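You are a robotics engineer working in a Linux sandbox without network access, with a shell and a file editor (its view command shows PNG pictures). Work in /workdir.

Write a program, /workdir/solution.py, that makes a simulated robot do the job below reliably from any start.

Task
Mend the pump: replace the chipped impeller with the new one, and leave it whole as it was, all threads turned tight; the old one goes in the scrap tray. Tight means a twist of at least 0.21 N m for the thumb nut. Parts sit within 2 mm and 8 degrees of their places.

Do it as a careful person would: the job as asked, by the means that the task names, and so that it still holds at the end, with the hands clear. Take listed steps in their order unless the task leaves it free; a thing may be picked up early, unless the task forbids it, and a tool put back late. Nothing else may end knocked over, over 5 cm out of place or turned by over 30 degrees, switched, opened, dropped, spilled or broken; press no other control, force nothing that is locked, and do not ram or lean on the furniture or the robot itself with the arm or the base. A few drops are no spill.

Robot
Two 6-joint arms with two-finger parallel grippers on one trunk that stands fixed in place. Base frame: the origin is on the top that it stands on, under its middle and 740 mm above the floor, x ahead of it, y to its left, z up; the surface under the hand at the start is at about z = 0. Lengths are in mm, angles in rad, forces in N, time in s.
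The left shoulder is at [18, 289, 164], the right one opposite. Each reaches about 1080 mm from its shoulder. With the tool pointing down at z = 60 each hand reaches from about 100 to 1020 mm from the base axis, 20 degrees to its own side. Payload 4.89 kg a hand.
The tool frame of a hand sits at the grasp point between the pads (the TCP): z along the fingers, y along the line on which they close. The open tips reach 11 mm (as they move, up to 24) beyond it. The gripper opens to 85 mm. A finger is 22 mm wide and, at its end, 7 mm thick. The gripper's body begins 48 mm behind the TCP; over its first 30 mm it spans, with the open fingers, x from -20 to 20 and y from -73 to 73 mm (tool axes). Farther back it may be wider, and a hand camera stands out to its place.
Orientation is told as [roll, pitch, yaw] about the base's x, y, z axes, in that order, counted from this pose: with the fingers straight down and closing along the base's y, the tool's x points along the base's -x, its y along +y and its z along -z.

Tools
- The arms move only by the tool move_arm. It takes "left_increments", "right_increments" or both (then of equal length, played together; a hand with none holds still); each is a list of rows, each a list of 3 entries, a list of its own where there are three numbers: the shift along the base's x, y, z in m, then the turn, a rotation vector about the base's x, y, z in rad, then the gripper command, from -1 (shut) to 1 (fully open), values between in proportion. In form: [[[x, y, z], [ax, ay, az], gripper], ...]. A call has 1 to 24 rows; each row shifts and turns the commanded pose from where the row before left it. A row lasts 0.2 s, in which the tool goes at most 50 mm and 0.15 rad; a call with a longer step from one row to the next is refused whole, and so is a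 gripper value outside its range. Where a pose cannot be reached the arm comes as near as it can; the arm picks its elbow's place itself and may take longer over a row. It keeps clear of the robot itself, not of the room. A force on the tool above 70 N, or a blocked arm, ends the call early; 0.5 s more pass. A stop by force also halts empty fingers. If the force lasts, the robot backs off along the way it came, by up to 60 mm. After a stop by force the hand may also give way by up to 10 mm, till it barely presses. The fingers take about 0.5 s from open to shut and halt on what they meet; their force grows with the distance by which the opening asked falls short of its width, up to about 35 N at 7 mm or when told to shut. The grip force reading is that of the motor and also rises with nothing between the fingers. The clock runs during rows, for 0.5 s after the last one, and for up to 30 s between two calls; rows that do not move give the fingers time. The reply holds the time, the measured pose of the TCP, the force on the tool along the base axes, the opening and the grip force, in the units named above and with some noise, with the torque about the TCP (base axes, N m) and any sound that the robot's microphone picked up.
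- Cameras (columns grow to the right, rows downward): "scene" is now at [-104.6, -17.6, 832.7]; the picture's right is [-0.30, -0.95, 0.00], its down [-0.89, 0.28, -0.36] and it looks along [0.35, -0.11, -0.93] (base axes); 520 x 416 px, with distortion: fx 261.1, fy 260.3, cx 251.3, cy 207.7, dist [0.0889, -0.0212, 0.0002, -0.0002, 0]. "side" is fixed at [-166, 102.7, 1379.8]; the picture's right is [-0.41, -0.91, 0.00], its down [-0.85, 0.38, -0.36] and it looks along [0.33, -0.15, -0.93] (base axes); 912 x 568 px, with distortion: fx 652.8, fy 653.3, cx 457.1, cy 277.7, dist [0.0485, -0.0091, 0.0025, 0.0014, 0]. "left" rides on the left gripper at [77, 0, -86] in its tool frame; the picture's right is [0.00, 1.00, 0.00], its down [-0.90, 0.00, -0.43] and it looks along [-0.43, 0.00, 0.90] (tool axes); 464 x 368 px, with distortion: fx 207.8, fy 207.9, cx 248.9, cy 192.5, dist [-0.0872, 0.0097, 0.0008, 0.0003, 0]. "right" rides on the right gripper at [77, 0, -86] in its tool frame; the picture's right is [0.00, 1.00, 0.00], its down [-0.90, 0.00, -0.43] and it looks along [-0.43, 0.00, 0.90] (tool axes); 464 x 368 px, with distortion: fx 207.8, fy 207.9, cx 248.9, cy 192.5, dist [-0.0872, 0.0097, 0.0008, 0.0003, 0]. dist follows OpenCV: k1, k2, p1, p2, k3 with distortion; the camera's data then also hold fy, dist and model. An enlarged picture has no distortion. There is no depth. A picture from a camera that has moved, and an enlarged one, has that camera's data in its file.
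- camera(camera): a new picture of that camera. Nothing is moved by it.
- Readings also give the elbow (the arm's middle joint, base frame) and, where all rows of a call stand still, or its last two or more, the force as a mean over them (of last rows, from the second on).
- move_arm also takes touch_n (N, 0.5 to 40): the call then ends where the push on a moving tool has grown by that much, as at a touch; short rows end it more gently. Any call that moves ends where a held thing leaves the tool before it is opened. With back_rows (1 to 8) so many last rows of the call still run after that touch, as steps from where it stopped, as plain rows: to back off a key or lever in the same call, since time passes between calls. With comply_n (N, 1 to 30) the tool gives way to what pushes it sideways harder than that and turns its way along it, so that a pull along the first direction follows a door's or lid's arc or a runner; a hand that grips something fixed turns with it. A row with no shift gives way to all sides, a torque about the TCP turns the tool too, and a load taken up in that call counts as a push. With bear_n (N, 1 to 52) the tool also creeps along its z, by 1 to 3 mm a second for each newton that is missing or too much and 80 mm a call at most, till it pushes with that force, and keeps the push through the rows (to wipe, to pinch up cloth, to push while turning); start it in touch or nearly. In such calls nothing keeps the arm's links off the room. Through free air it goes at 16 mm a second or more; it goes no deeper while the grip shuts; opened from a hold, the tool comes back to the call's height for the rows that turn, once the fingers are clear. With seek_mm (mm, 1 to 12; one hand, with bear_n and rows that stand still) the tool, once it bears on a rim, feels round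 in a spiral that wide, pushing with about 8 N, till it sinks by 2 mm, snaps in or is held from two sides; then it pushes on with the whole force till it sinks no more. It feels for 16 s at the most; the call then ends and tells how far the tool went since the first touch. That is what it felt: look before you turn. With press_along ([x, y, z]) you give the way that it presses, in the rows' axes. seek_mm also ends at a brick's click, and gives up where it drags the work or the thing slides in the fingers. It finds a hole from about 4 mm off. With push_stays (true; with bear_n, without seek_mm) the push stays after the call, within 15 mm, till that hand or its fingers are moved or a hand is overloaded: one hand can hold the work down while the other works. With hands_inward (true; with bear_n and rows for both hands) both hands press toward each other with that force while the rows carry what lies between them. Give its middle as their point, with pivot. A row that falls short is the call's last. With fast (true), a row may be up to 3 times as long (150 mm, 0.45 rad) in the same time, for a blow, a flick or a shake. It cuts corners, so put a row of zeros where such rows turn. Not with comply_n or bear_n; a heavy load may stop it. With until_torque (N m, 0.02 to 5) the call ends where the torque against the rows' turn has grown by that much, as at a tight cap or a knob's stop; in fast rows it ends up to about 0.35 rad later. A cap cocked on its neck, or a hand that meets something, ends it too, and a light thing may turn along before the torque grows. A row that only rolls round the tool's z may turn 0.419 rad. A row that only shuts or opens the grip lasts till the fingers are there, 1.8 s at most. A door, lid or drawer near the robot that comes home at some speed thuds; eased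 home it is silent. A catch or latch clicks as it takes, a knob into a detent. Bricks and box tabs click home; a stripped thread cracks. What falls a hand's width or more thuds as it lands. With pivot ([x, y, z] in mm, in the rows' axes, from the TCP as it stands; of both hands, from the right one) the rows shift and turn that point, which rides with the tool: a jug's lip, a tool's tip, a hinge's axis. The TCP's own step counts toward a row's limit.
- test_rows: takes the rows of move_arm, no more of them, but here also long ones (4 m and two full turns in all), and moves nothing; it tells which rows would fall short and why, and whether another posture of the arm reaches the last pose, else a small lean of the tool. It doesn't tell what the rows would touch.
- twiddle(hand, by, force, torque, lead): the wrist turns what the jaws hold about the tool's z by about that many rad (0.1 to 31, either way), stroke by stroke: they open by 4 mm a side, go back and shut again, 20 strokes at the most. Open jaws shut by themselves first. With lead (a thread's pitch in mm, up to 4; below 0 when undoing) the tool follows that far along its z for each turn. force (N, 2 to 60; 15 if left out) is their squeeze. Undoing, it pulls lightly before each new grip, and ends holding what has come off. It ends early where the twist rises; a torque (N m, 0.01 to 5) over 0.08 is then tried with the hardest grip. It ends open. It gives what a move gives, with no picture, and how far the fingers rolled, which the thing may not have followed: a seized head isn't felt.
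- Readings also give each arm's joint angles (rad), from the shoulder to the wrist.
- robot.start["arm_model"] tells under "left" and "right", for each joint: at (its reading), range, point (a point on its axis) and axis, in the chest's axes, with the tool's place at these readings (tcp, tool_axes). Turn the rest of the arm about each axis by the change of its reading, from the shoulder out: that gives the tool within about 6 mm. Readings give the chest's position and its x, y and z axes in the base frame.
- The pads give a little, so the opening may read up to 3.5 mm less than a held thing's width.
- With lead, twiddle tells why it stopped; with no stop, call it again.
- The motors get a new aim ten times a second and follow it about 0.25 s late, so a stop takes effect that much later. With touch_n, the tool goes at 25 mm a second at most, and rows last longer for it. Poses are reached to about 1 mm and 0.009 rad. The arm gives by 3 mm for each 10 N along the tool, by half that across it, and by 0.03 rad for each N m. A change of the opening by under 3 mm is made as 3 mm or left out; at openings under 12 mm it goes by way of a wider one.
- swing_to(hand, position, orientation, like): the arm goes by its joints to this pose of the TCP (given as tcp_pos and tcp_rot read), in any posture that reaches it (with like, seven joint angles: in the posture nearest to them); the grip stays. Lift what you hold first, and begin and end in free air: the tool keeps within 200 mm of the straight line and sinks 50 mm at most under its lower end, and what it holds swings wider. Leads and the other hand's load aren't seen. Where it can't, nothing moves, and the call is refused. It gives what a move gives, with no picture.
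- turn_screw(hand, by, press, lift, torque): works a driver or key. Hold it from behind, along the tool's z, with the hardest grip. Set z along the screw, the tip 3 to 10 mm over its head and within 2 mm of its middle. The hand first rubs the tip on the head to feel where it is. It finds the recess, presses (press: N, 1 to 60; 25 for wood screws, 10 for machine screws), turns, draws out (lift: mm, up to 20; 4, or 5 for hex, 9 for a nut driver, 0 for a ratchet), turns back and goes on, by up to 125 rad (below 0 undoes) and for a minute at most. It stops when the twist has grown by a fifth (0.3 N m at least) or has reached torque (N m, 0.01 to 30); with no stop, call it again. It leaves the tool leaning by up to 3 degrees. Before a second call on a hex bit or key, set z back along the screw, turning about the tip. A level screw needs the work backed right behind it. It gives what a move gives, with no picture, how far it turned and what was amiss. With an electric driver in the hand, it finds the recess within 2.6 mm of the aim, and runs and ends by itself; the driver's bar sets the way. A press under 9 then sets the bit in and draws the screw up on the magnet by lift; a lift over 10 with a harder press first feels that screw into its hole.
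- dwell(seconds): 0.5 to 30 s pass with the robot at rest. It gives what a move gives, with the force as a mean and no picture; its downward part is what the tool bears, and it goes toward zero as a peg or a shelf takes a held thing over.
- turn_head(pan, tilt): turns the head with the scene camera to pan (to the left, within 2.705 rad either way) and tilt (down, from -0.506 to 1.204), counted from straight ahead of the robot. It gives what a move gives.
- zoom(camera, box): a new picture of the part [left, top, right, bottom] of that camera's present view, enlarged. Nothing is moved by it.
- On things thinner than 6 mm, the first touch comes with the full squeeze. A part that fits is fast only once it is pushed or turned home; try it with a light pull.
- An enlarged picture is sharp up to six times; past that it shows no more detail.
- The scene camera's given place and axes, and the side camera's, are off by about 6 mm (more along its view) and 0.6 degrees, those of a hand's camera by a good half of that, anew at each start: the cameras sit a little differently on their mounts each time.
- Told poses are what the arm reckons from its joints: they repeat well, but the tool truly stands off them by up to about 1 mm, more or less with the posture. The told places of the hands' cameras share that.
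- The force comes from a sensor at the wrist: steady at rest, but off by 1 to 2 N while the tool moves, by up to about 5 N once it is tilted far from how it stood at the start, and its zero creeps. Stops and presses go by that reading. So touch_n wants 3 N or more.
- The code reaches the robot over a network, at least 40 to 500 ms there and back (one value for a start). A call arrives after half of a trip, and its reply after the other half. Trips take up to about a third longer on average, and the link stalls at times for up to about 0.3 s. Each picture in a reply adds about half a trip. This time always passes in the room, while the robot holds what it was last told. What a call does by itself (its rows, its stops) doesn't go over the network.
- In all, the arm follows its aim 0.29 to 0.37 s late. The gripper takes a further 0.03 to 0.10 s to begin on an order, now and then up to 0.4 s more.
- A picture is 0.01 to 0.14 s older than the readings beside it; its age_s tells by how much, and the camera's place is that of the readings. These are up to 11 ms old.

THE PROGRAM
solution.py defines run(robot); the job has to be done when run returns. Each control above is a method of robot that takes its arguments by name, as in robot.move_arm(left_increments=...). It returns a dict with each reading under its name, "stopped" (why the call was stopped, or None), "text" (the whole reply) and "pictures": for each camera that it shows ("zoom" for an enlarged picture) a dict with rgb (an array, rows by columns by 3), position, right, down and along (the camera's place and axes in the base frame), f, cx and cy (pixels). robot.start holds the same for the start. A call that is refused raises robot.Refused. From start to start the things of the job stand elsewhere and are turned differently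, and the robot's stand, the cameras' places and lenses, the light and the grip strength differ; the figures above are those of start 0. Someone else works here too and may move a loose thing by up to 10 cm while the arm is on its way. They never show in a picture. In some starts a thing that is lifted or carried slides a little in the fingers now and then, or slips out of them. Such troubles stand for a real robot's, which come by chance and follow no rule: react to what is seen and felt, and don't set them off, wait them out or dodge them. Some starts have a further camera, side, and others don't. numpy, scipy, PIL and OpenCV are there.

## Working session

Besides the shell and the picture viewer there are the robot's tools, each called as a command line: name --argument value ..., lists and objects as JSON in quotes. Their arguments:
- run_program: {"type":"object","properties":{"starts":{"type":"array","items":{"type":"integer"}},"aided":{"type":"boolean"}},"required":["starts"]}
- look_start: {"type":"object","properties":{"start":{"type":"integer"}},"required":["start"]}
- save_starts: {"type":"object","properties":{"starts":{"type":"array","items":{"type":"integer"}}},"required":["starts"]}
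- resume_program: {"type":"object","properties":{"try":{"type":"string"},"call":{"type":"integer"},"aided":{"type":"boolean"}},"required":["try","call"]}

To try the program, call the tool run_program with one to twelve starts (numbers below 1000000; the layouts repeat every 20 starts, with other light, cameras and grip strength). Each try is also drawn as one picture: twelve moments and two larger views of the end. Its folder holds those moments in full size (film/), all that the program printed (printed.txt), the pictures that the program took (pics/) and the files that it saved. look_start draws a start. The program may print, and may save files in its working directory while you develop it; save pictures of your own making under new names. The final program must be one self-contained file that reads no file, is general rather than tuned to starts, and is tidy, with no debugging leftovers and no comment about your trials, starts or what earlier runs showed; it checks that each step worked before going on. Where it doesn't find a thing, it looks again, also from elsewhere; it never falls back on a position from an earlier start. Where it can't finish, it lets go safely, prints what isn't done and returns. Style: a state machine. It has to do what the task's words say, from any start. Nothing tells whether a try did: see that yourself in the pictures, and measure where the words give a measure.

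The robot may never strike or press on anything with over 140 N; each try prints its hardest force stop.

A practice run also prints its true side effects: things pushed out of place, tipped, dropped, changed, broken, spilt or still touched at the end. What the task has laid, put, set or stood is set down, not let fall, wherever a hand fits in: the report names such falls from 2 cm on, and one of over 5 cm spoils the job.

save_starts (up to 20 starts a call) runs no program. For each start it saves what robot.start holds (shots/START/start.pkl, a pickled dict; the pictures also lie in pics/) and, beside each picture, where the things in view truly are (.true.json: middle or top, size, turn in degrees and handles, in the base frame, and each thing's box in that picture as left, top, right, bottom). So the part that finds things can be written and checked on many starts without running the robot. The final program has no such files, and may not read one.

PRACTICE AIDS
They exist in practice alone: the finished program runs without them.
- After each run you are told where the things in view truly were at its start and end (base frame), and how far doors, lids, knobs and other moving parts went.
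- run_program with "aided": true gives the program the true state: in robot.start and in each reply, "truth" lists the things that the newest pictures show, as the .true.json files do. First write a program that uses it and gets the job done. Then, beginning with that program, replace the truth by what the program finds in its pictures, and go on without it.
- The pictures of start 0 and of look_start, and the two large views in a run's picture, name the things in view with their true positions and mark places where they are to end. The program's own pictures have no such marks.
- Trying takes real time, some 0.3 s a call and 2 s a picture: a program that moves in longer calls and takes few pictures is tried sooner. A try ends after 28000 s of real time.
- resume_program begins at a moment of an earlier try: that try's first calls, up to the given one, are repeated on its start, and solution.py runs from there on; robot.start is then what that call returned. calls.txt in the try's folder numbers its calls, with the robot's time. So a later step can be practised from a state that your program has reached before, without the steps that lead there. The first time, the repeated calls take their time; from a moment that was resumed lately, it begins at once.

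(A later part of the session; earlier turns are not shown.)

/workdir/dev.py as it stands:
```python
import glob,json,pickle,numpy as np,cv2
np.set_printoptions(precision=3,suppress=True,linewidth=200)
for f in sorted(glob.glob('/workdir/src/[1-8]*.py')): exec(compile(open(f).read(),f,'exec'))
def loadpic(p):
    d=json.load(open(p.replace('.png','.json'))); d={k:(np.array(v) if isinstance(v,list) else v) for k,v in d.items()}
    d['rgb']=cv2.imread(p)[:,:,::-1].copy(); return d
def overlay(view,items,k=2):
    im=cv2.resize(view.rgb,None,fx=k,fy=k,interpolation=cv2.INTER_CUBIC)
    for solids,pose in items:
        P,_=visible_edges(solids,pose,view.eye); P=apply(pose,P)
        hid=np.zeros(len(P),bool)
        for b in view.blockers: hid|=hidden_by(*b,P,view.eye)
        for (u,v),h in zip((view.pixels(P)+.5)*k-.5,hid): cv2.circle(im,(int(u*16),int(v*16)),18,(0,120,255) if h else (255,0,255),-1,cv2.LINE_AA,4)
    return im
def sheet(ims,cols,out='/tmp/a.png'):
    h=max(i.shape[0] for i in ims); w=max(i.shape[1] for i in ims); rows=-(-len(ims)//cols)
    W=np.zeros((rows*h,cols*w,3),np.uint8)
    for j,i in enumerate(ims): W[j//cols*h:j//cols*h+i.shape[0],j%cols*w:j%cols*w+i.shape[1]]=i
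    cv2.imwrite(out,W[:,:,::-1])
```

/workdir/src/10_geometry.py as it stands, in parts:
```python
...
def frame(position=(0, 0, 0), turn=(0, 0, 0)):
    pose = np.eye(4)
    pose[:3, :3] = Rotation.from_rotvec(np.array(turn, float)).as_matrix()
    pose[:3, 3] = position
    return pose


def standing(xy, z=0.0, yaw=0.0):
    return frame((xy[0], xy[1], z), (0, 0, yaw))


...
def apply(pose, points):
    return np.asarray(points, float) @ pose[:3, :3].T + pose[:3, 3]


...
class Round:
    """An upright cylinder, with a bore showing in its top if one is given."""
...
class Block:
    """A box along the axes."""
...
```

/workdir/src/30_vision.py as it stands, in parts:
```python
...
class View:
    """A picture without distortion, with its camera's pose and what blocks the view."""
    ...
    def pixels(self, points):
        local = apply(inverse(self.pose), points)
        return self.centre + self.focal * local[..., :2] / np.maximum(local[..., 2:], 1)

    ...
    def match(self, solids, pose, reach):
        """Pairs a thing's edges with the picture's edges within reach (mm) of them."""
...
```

View /tmp/a.png

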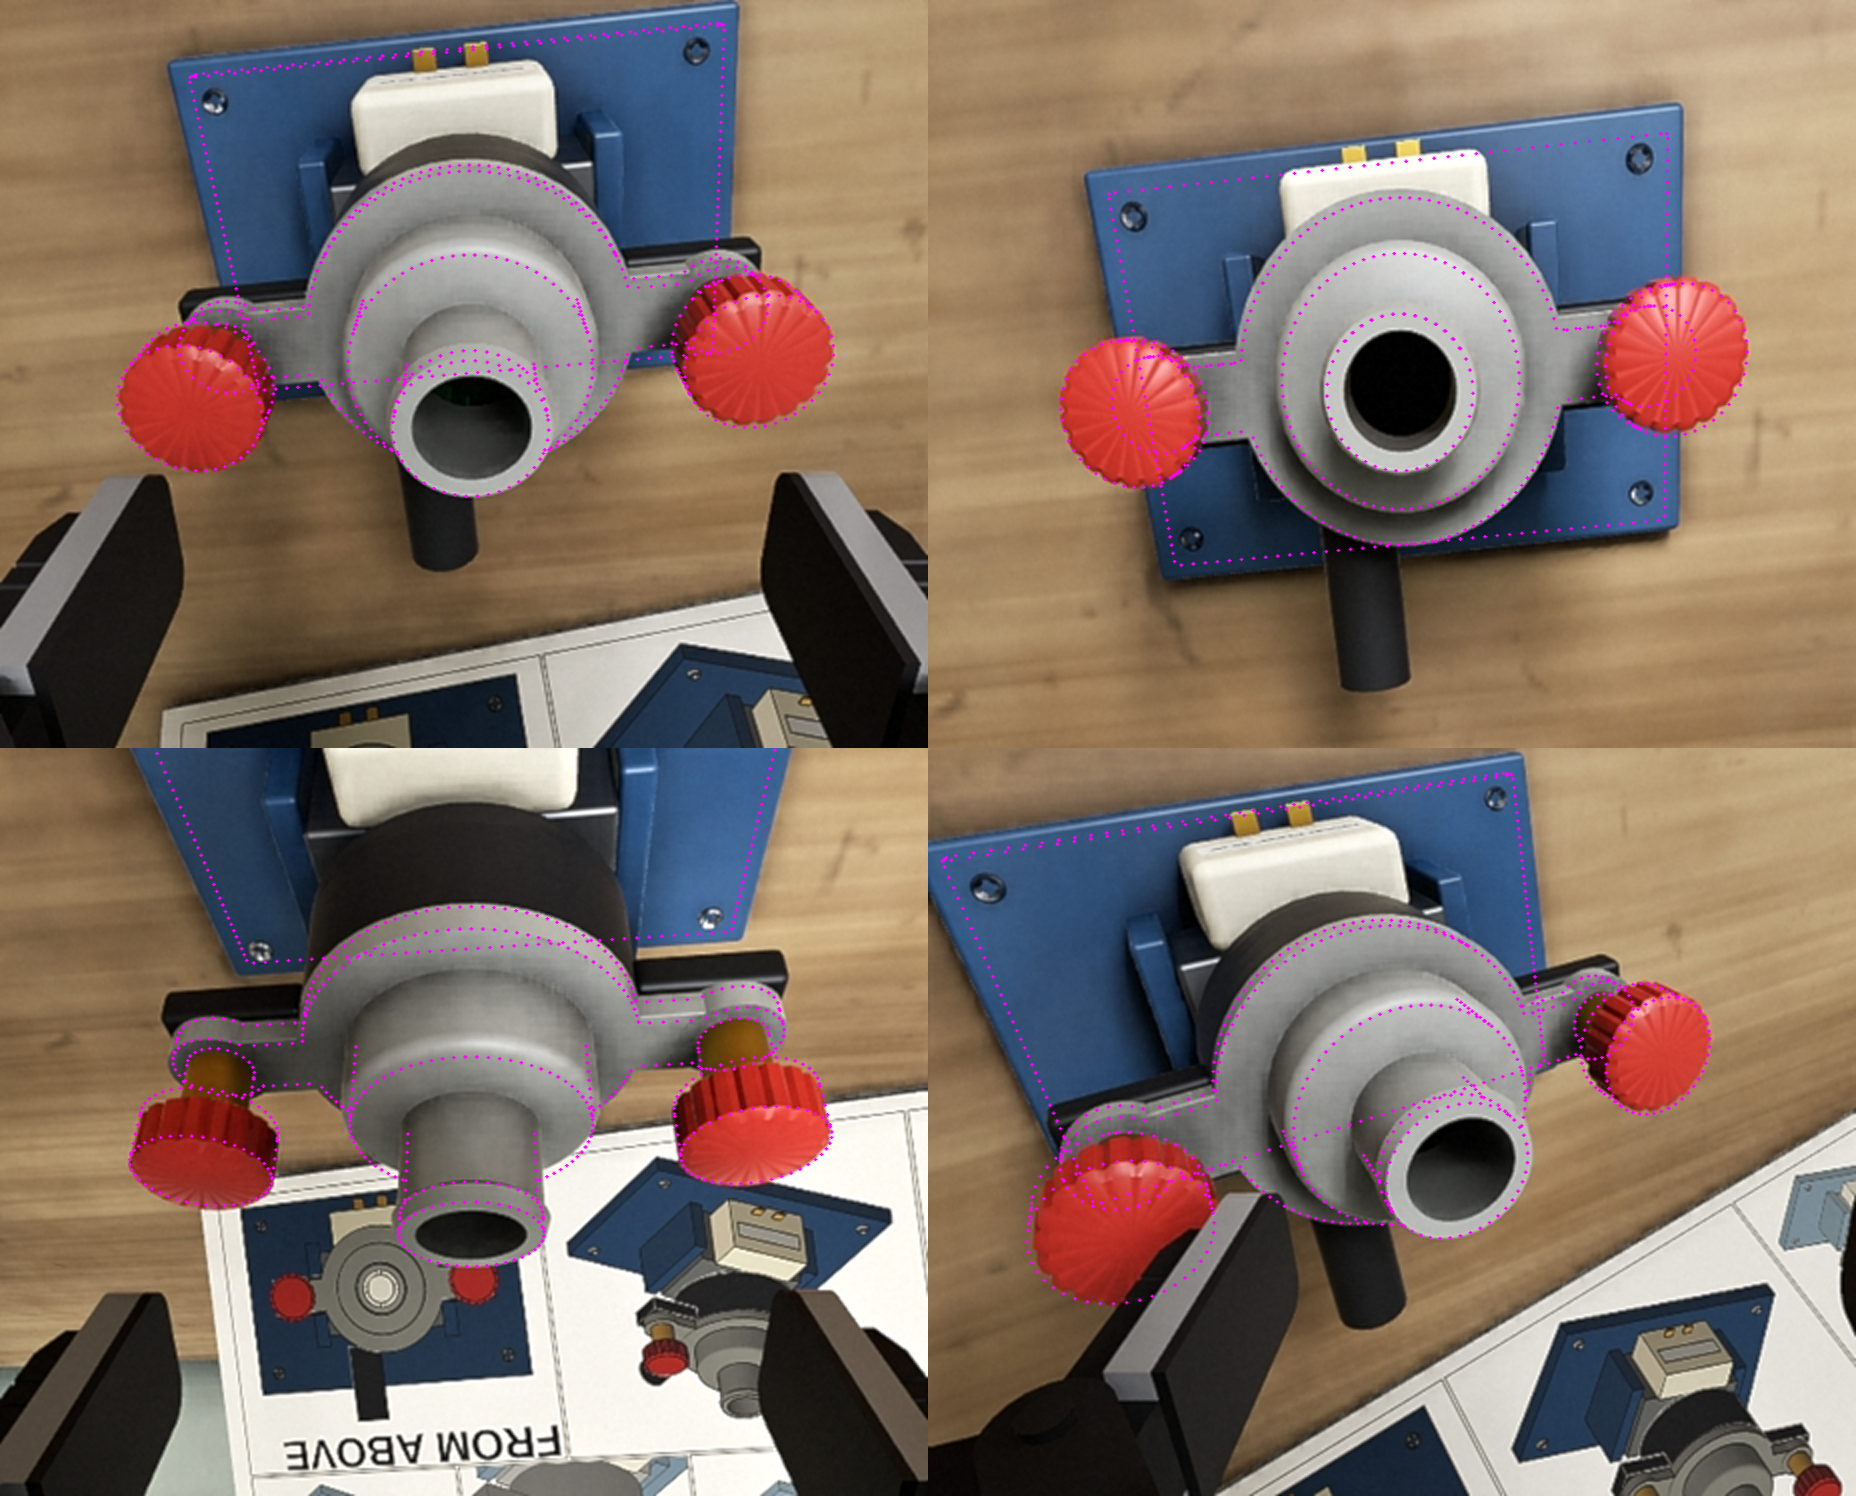

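```bash
cd /workdir; cat >> dev.py <<'EOF'
def owner(solids,P):
    """index of the solid on whose edge each point lies"""
    d=[]
    for s in solids:
        if isinstance(s,Round):
            r=np.linalg.norm(P[:,:2]-s.at,axis=1); e=np.abs(r-s.radius)
            if len(s.rims)>2: e=np.minimum(e,np.abs(r-np.linalg.norm(s.rims[2][0][0,:2]-s.at)))
            d.append(e+np.maximum(0,np.maximum(s.low-P[:,2],P[:,2]-s.high)))
        else: d.append(np.maximum(0,np.maximum(s.low-P,P-s.high)).sum(1)+1e-4)
    return np.argmin(d,0)
def morph(A,B,P,own):
    Q=P.copy()
    for i,(a,b) in enumerate(zip(A,B)):
        m=own==i
        if isinstance(a,Round):
            d=P[m,:2]-a.at; r=np.linalg.norm(d,axis=1,keepdims=True); k=np.full_like(r,b.radius/a.radius)
            if len(a.rims)>2: k[r<a.radius-.1]=np.linalg.norm(b.rims[2][0][0,:2]-b.at)/np.linalg.norm(a.rims[2][0][0,:2]-a.at)
            Q[m,:2]=b.at+d*k; Q[m,2]=b.low+(P[m,2]-a.low)*(b.high-b.low)/(a.high-a.low)
        else: Q[m]=b.low+(P[m]-a.low)*(b.high-b.low)/(a.high-a.low)
    return Q
def fit_dims(build,d0,sights,spread,reaches=(2,1.5,1,.7,.5),dprior=.5):
    n=len(spread); v=np.r_[np.zeros(n),list(d0.values())]; v0=v.copy(); keys=list(d0); sp=np.r_[spread,np.ones(len(keys))*dprior]
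    for reach in reaches:
        A=build(**dict(zip(keys,v[n:]))); M=[view.match(A,pose,reach) for view,pose in sights(v[:n])]; own=[owner(A,m.points) for m in M]
        def res(v,split=False):
            B=build(**dict(zip(keys,v[n:]))); r=[]
            for m,o,(view,pose) in zip(M,own,sights(v[:n])):
                r.append(np.sum((view.pixels(apply(pose,morph(A,B,m.points,o)))-m.targets)*m.across,1)/m.scale)
            return r if split else np.concatenate(r)
        for _ in range(2):
            w=1/np.sqrt(1+(3*res(v)/reach)**2)
            v=least_squares(lambda u:np.r_[w*res(u),.5*(u-v0)/sp],v,x_scale=sp,method='lm').x
    print(v[:n],{k:round(float(x),2) for k,x in zip(keys,v[n:])},'med',[round(float(np.median(np.abs(r))),2) for r in res(v,True)])
    return v[:n],build(**dict(zip(keys,v[n:])))
EOF
cat > /tmp/t.py <<'EOF'
import sys; sys.path.insert(0,'/workdir')
from dev import *
D=pickle.load(open('data/views0.pkl','rb'))
V=[View(d['zoom']) for d in D]
p=pickle.load(open('/tmp/p.pkl','rb'))
def build(fl,dr,dz,sr,br,bz,bore,ew,cr,kr,k0,k1,px,py,pz,half,er,top):
    S=[Round(35,84,fl),Round(dr,fl,dz),Round(sr,dz,bz),Round(br,bz,top,bore=bore),Block((-ew,ew),(-54,54),(84,fl)),Block((-px,px),(-py,py),(0,pz)),Round(35,58,84),Block((-10,10),(-65,65),(76,84))]
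    for s in (-half,half): S+=[Round(er,84,fl,(0,s)),Round(cr,fl,k0,(0,s)),Round(kr,k0,k1,(0,s))]
    return S
d0=dict(fl=89.5,dr=25,dz=106,sr=13,br=13.5,bz=129,bore=10,ew=7.5,cr=7,kr=13.6,k0=105,k1=115.5,px=55,py=80,pz=8,half=54,er=10,top=132)
MOUNT=np.eye(4); MOUNT[:3,:3]=Rotation.from_matrix(np.array([[0,1,0],[-.903,0,-.43],[-.43,0,.903]]).T).as_matrix(); MOUNT[:3,3]=(75.9,.7,-85.6)
T1=[v.told for v in V]
T2=[frame(d['read']['right_tcp_pos'],Rotation.from_euler('xyz',d['read']['right_tcp_rot']).as_rotvec())@DOWN@MOUNT for d in D]
for TT in (T2,T1):
  def sights(u):
    for v,t in zip(V,TT):
        v.pose=t@frame(p[:3]+u[:3],p[3:6]+u[3:6]); yield v,standing(p[6:8]+u[6:8],u[9],p[8]+u[8])
  u,S=fit_dims(build,d0,sights,[3,3,3,.01,.01,.01,3,3,.02,2]); print(p[:9]+u[:9])
sheet([overlay(v,[(S,T)]) for i,(v,T) in enumerate(sights(u)) if i in (8,9)],2)
pickle.dump(p[:9]+u[:9],open('/workdir/data/p0.pkl','wb'))
EOF
time python3 /tmp/t.py
```

```text
[-0.688  0.568  0.442  0.001  0.003  0.001 -0.306  0.229  0.005 -0.338] {'fl': 90.86, 'dr': 25.27, 'dz': 106.23, 'sr': 13.44, 'br': 13.8, 'bz': 128.55, 'bore': 10.0, 'ew': 8.55, 'cr': 6.71, 'kr': 13.45, 'k0': 106.7, 'k1': 116.28, 'px': 54.79, 'py': 79.88, 'pz': 7.42, 'half': 53.41, 'er': 10.47, 'top': 132.73} med [0.42, 0.56, 0.45, 0.58, 0.52, 0.59, 0.47, 0.38, 0.34, 0.49]
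[ -0.75    4.509   0.083   0.006  -0.004   0.004 261.502  26.601   0.09 ]
[-0.535  0.043  0.317 -0.001  0.002  0.002 -0.271 -0.014  0.004 -0.219] {'fl': 91.51, 'dr': 25.49, 'dz': 106.06, 'sr': 13.67, 'br': 13.84, 'bz': 128.75, 'bore': 10.0, 'ew': 8.59, 'cr': 6.53, 'kr': 13.57, 'k0': 107.06, 'k1': 116.24, 'px': 54.54, 'py': 79.38, 'pz': 8.82, 'half': 53.37, 'er': 10.83, 'top': 132.77} med [0.43, 0.58, 0.4, 0.47, 0.5, 0.56, 0.39, 0.43, 0.42, 0.46]
[ -0.596   3.985  -0.042   0.003  -0.005   0.004 261.538  26.358   0.089]
real	0m12.258s
user	0m12.046s
sys	0m0.191s
```

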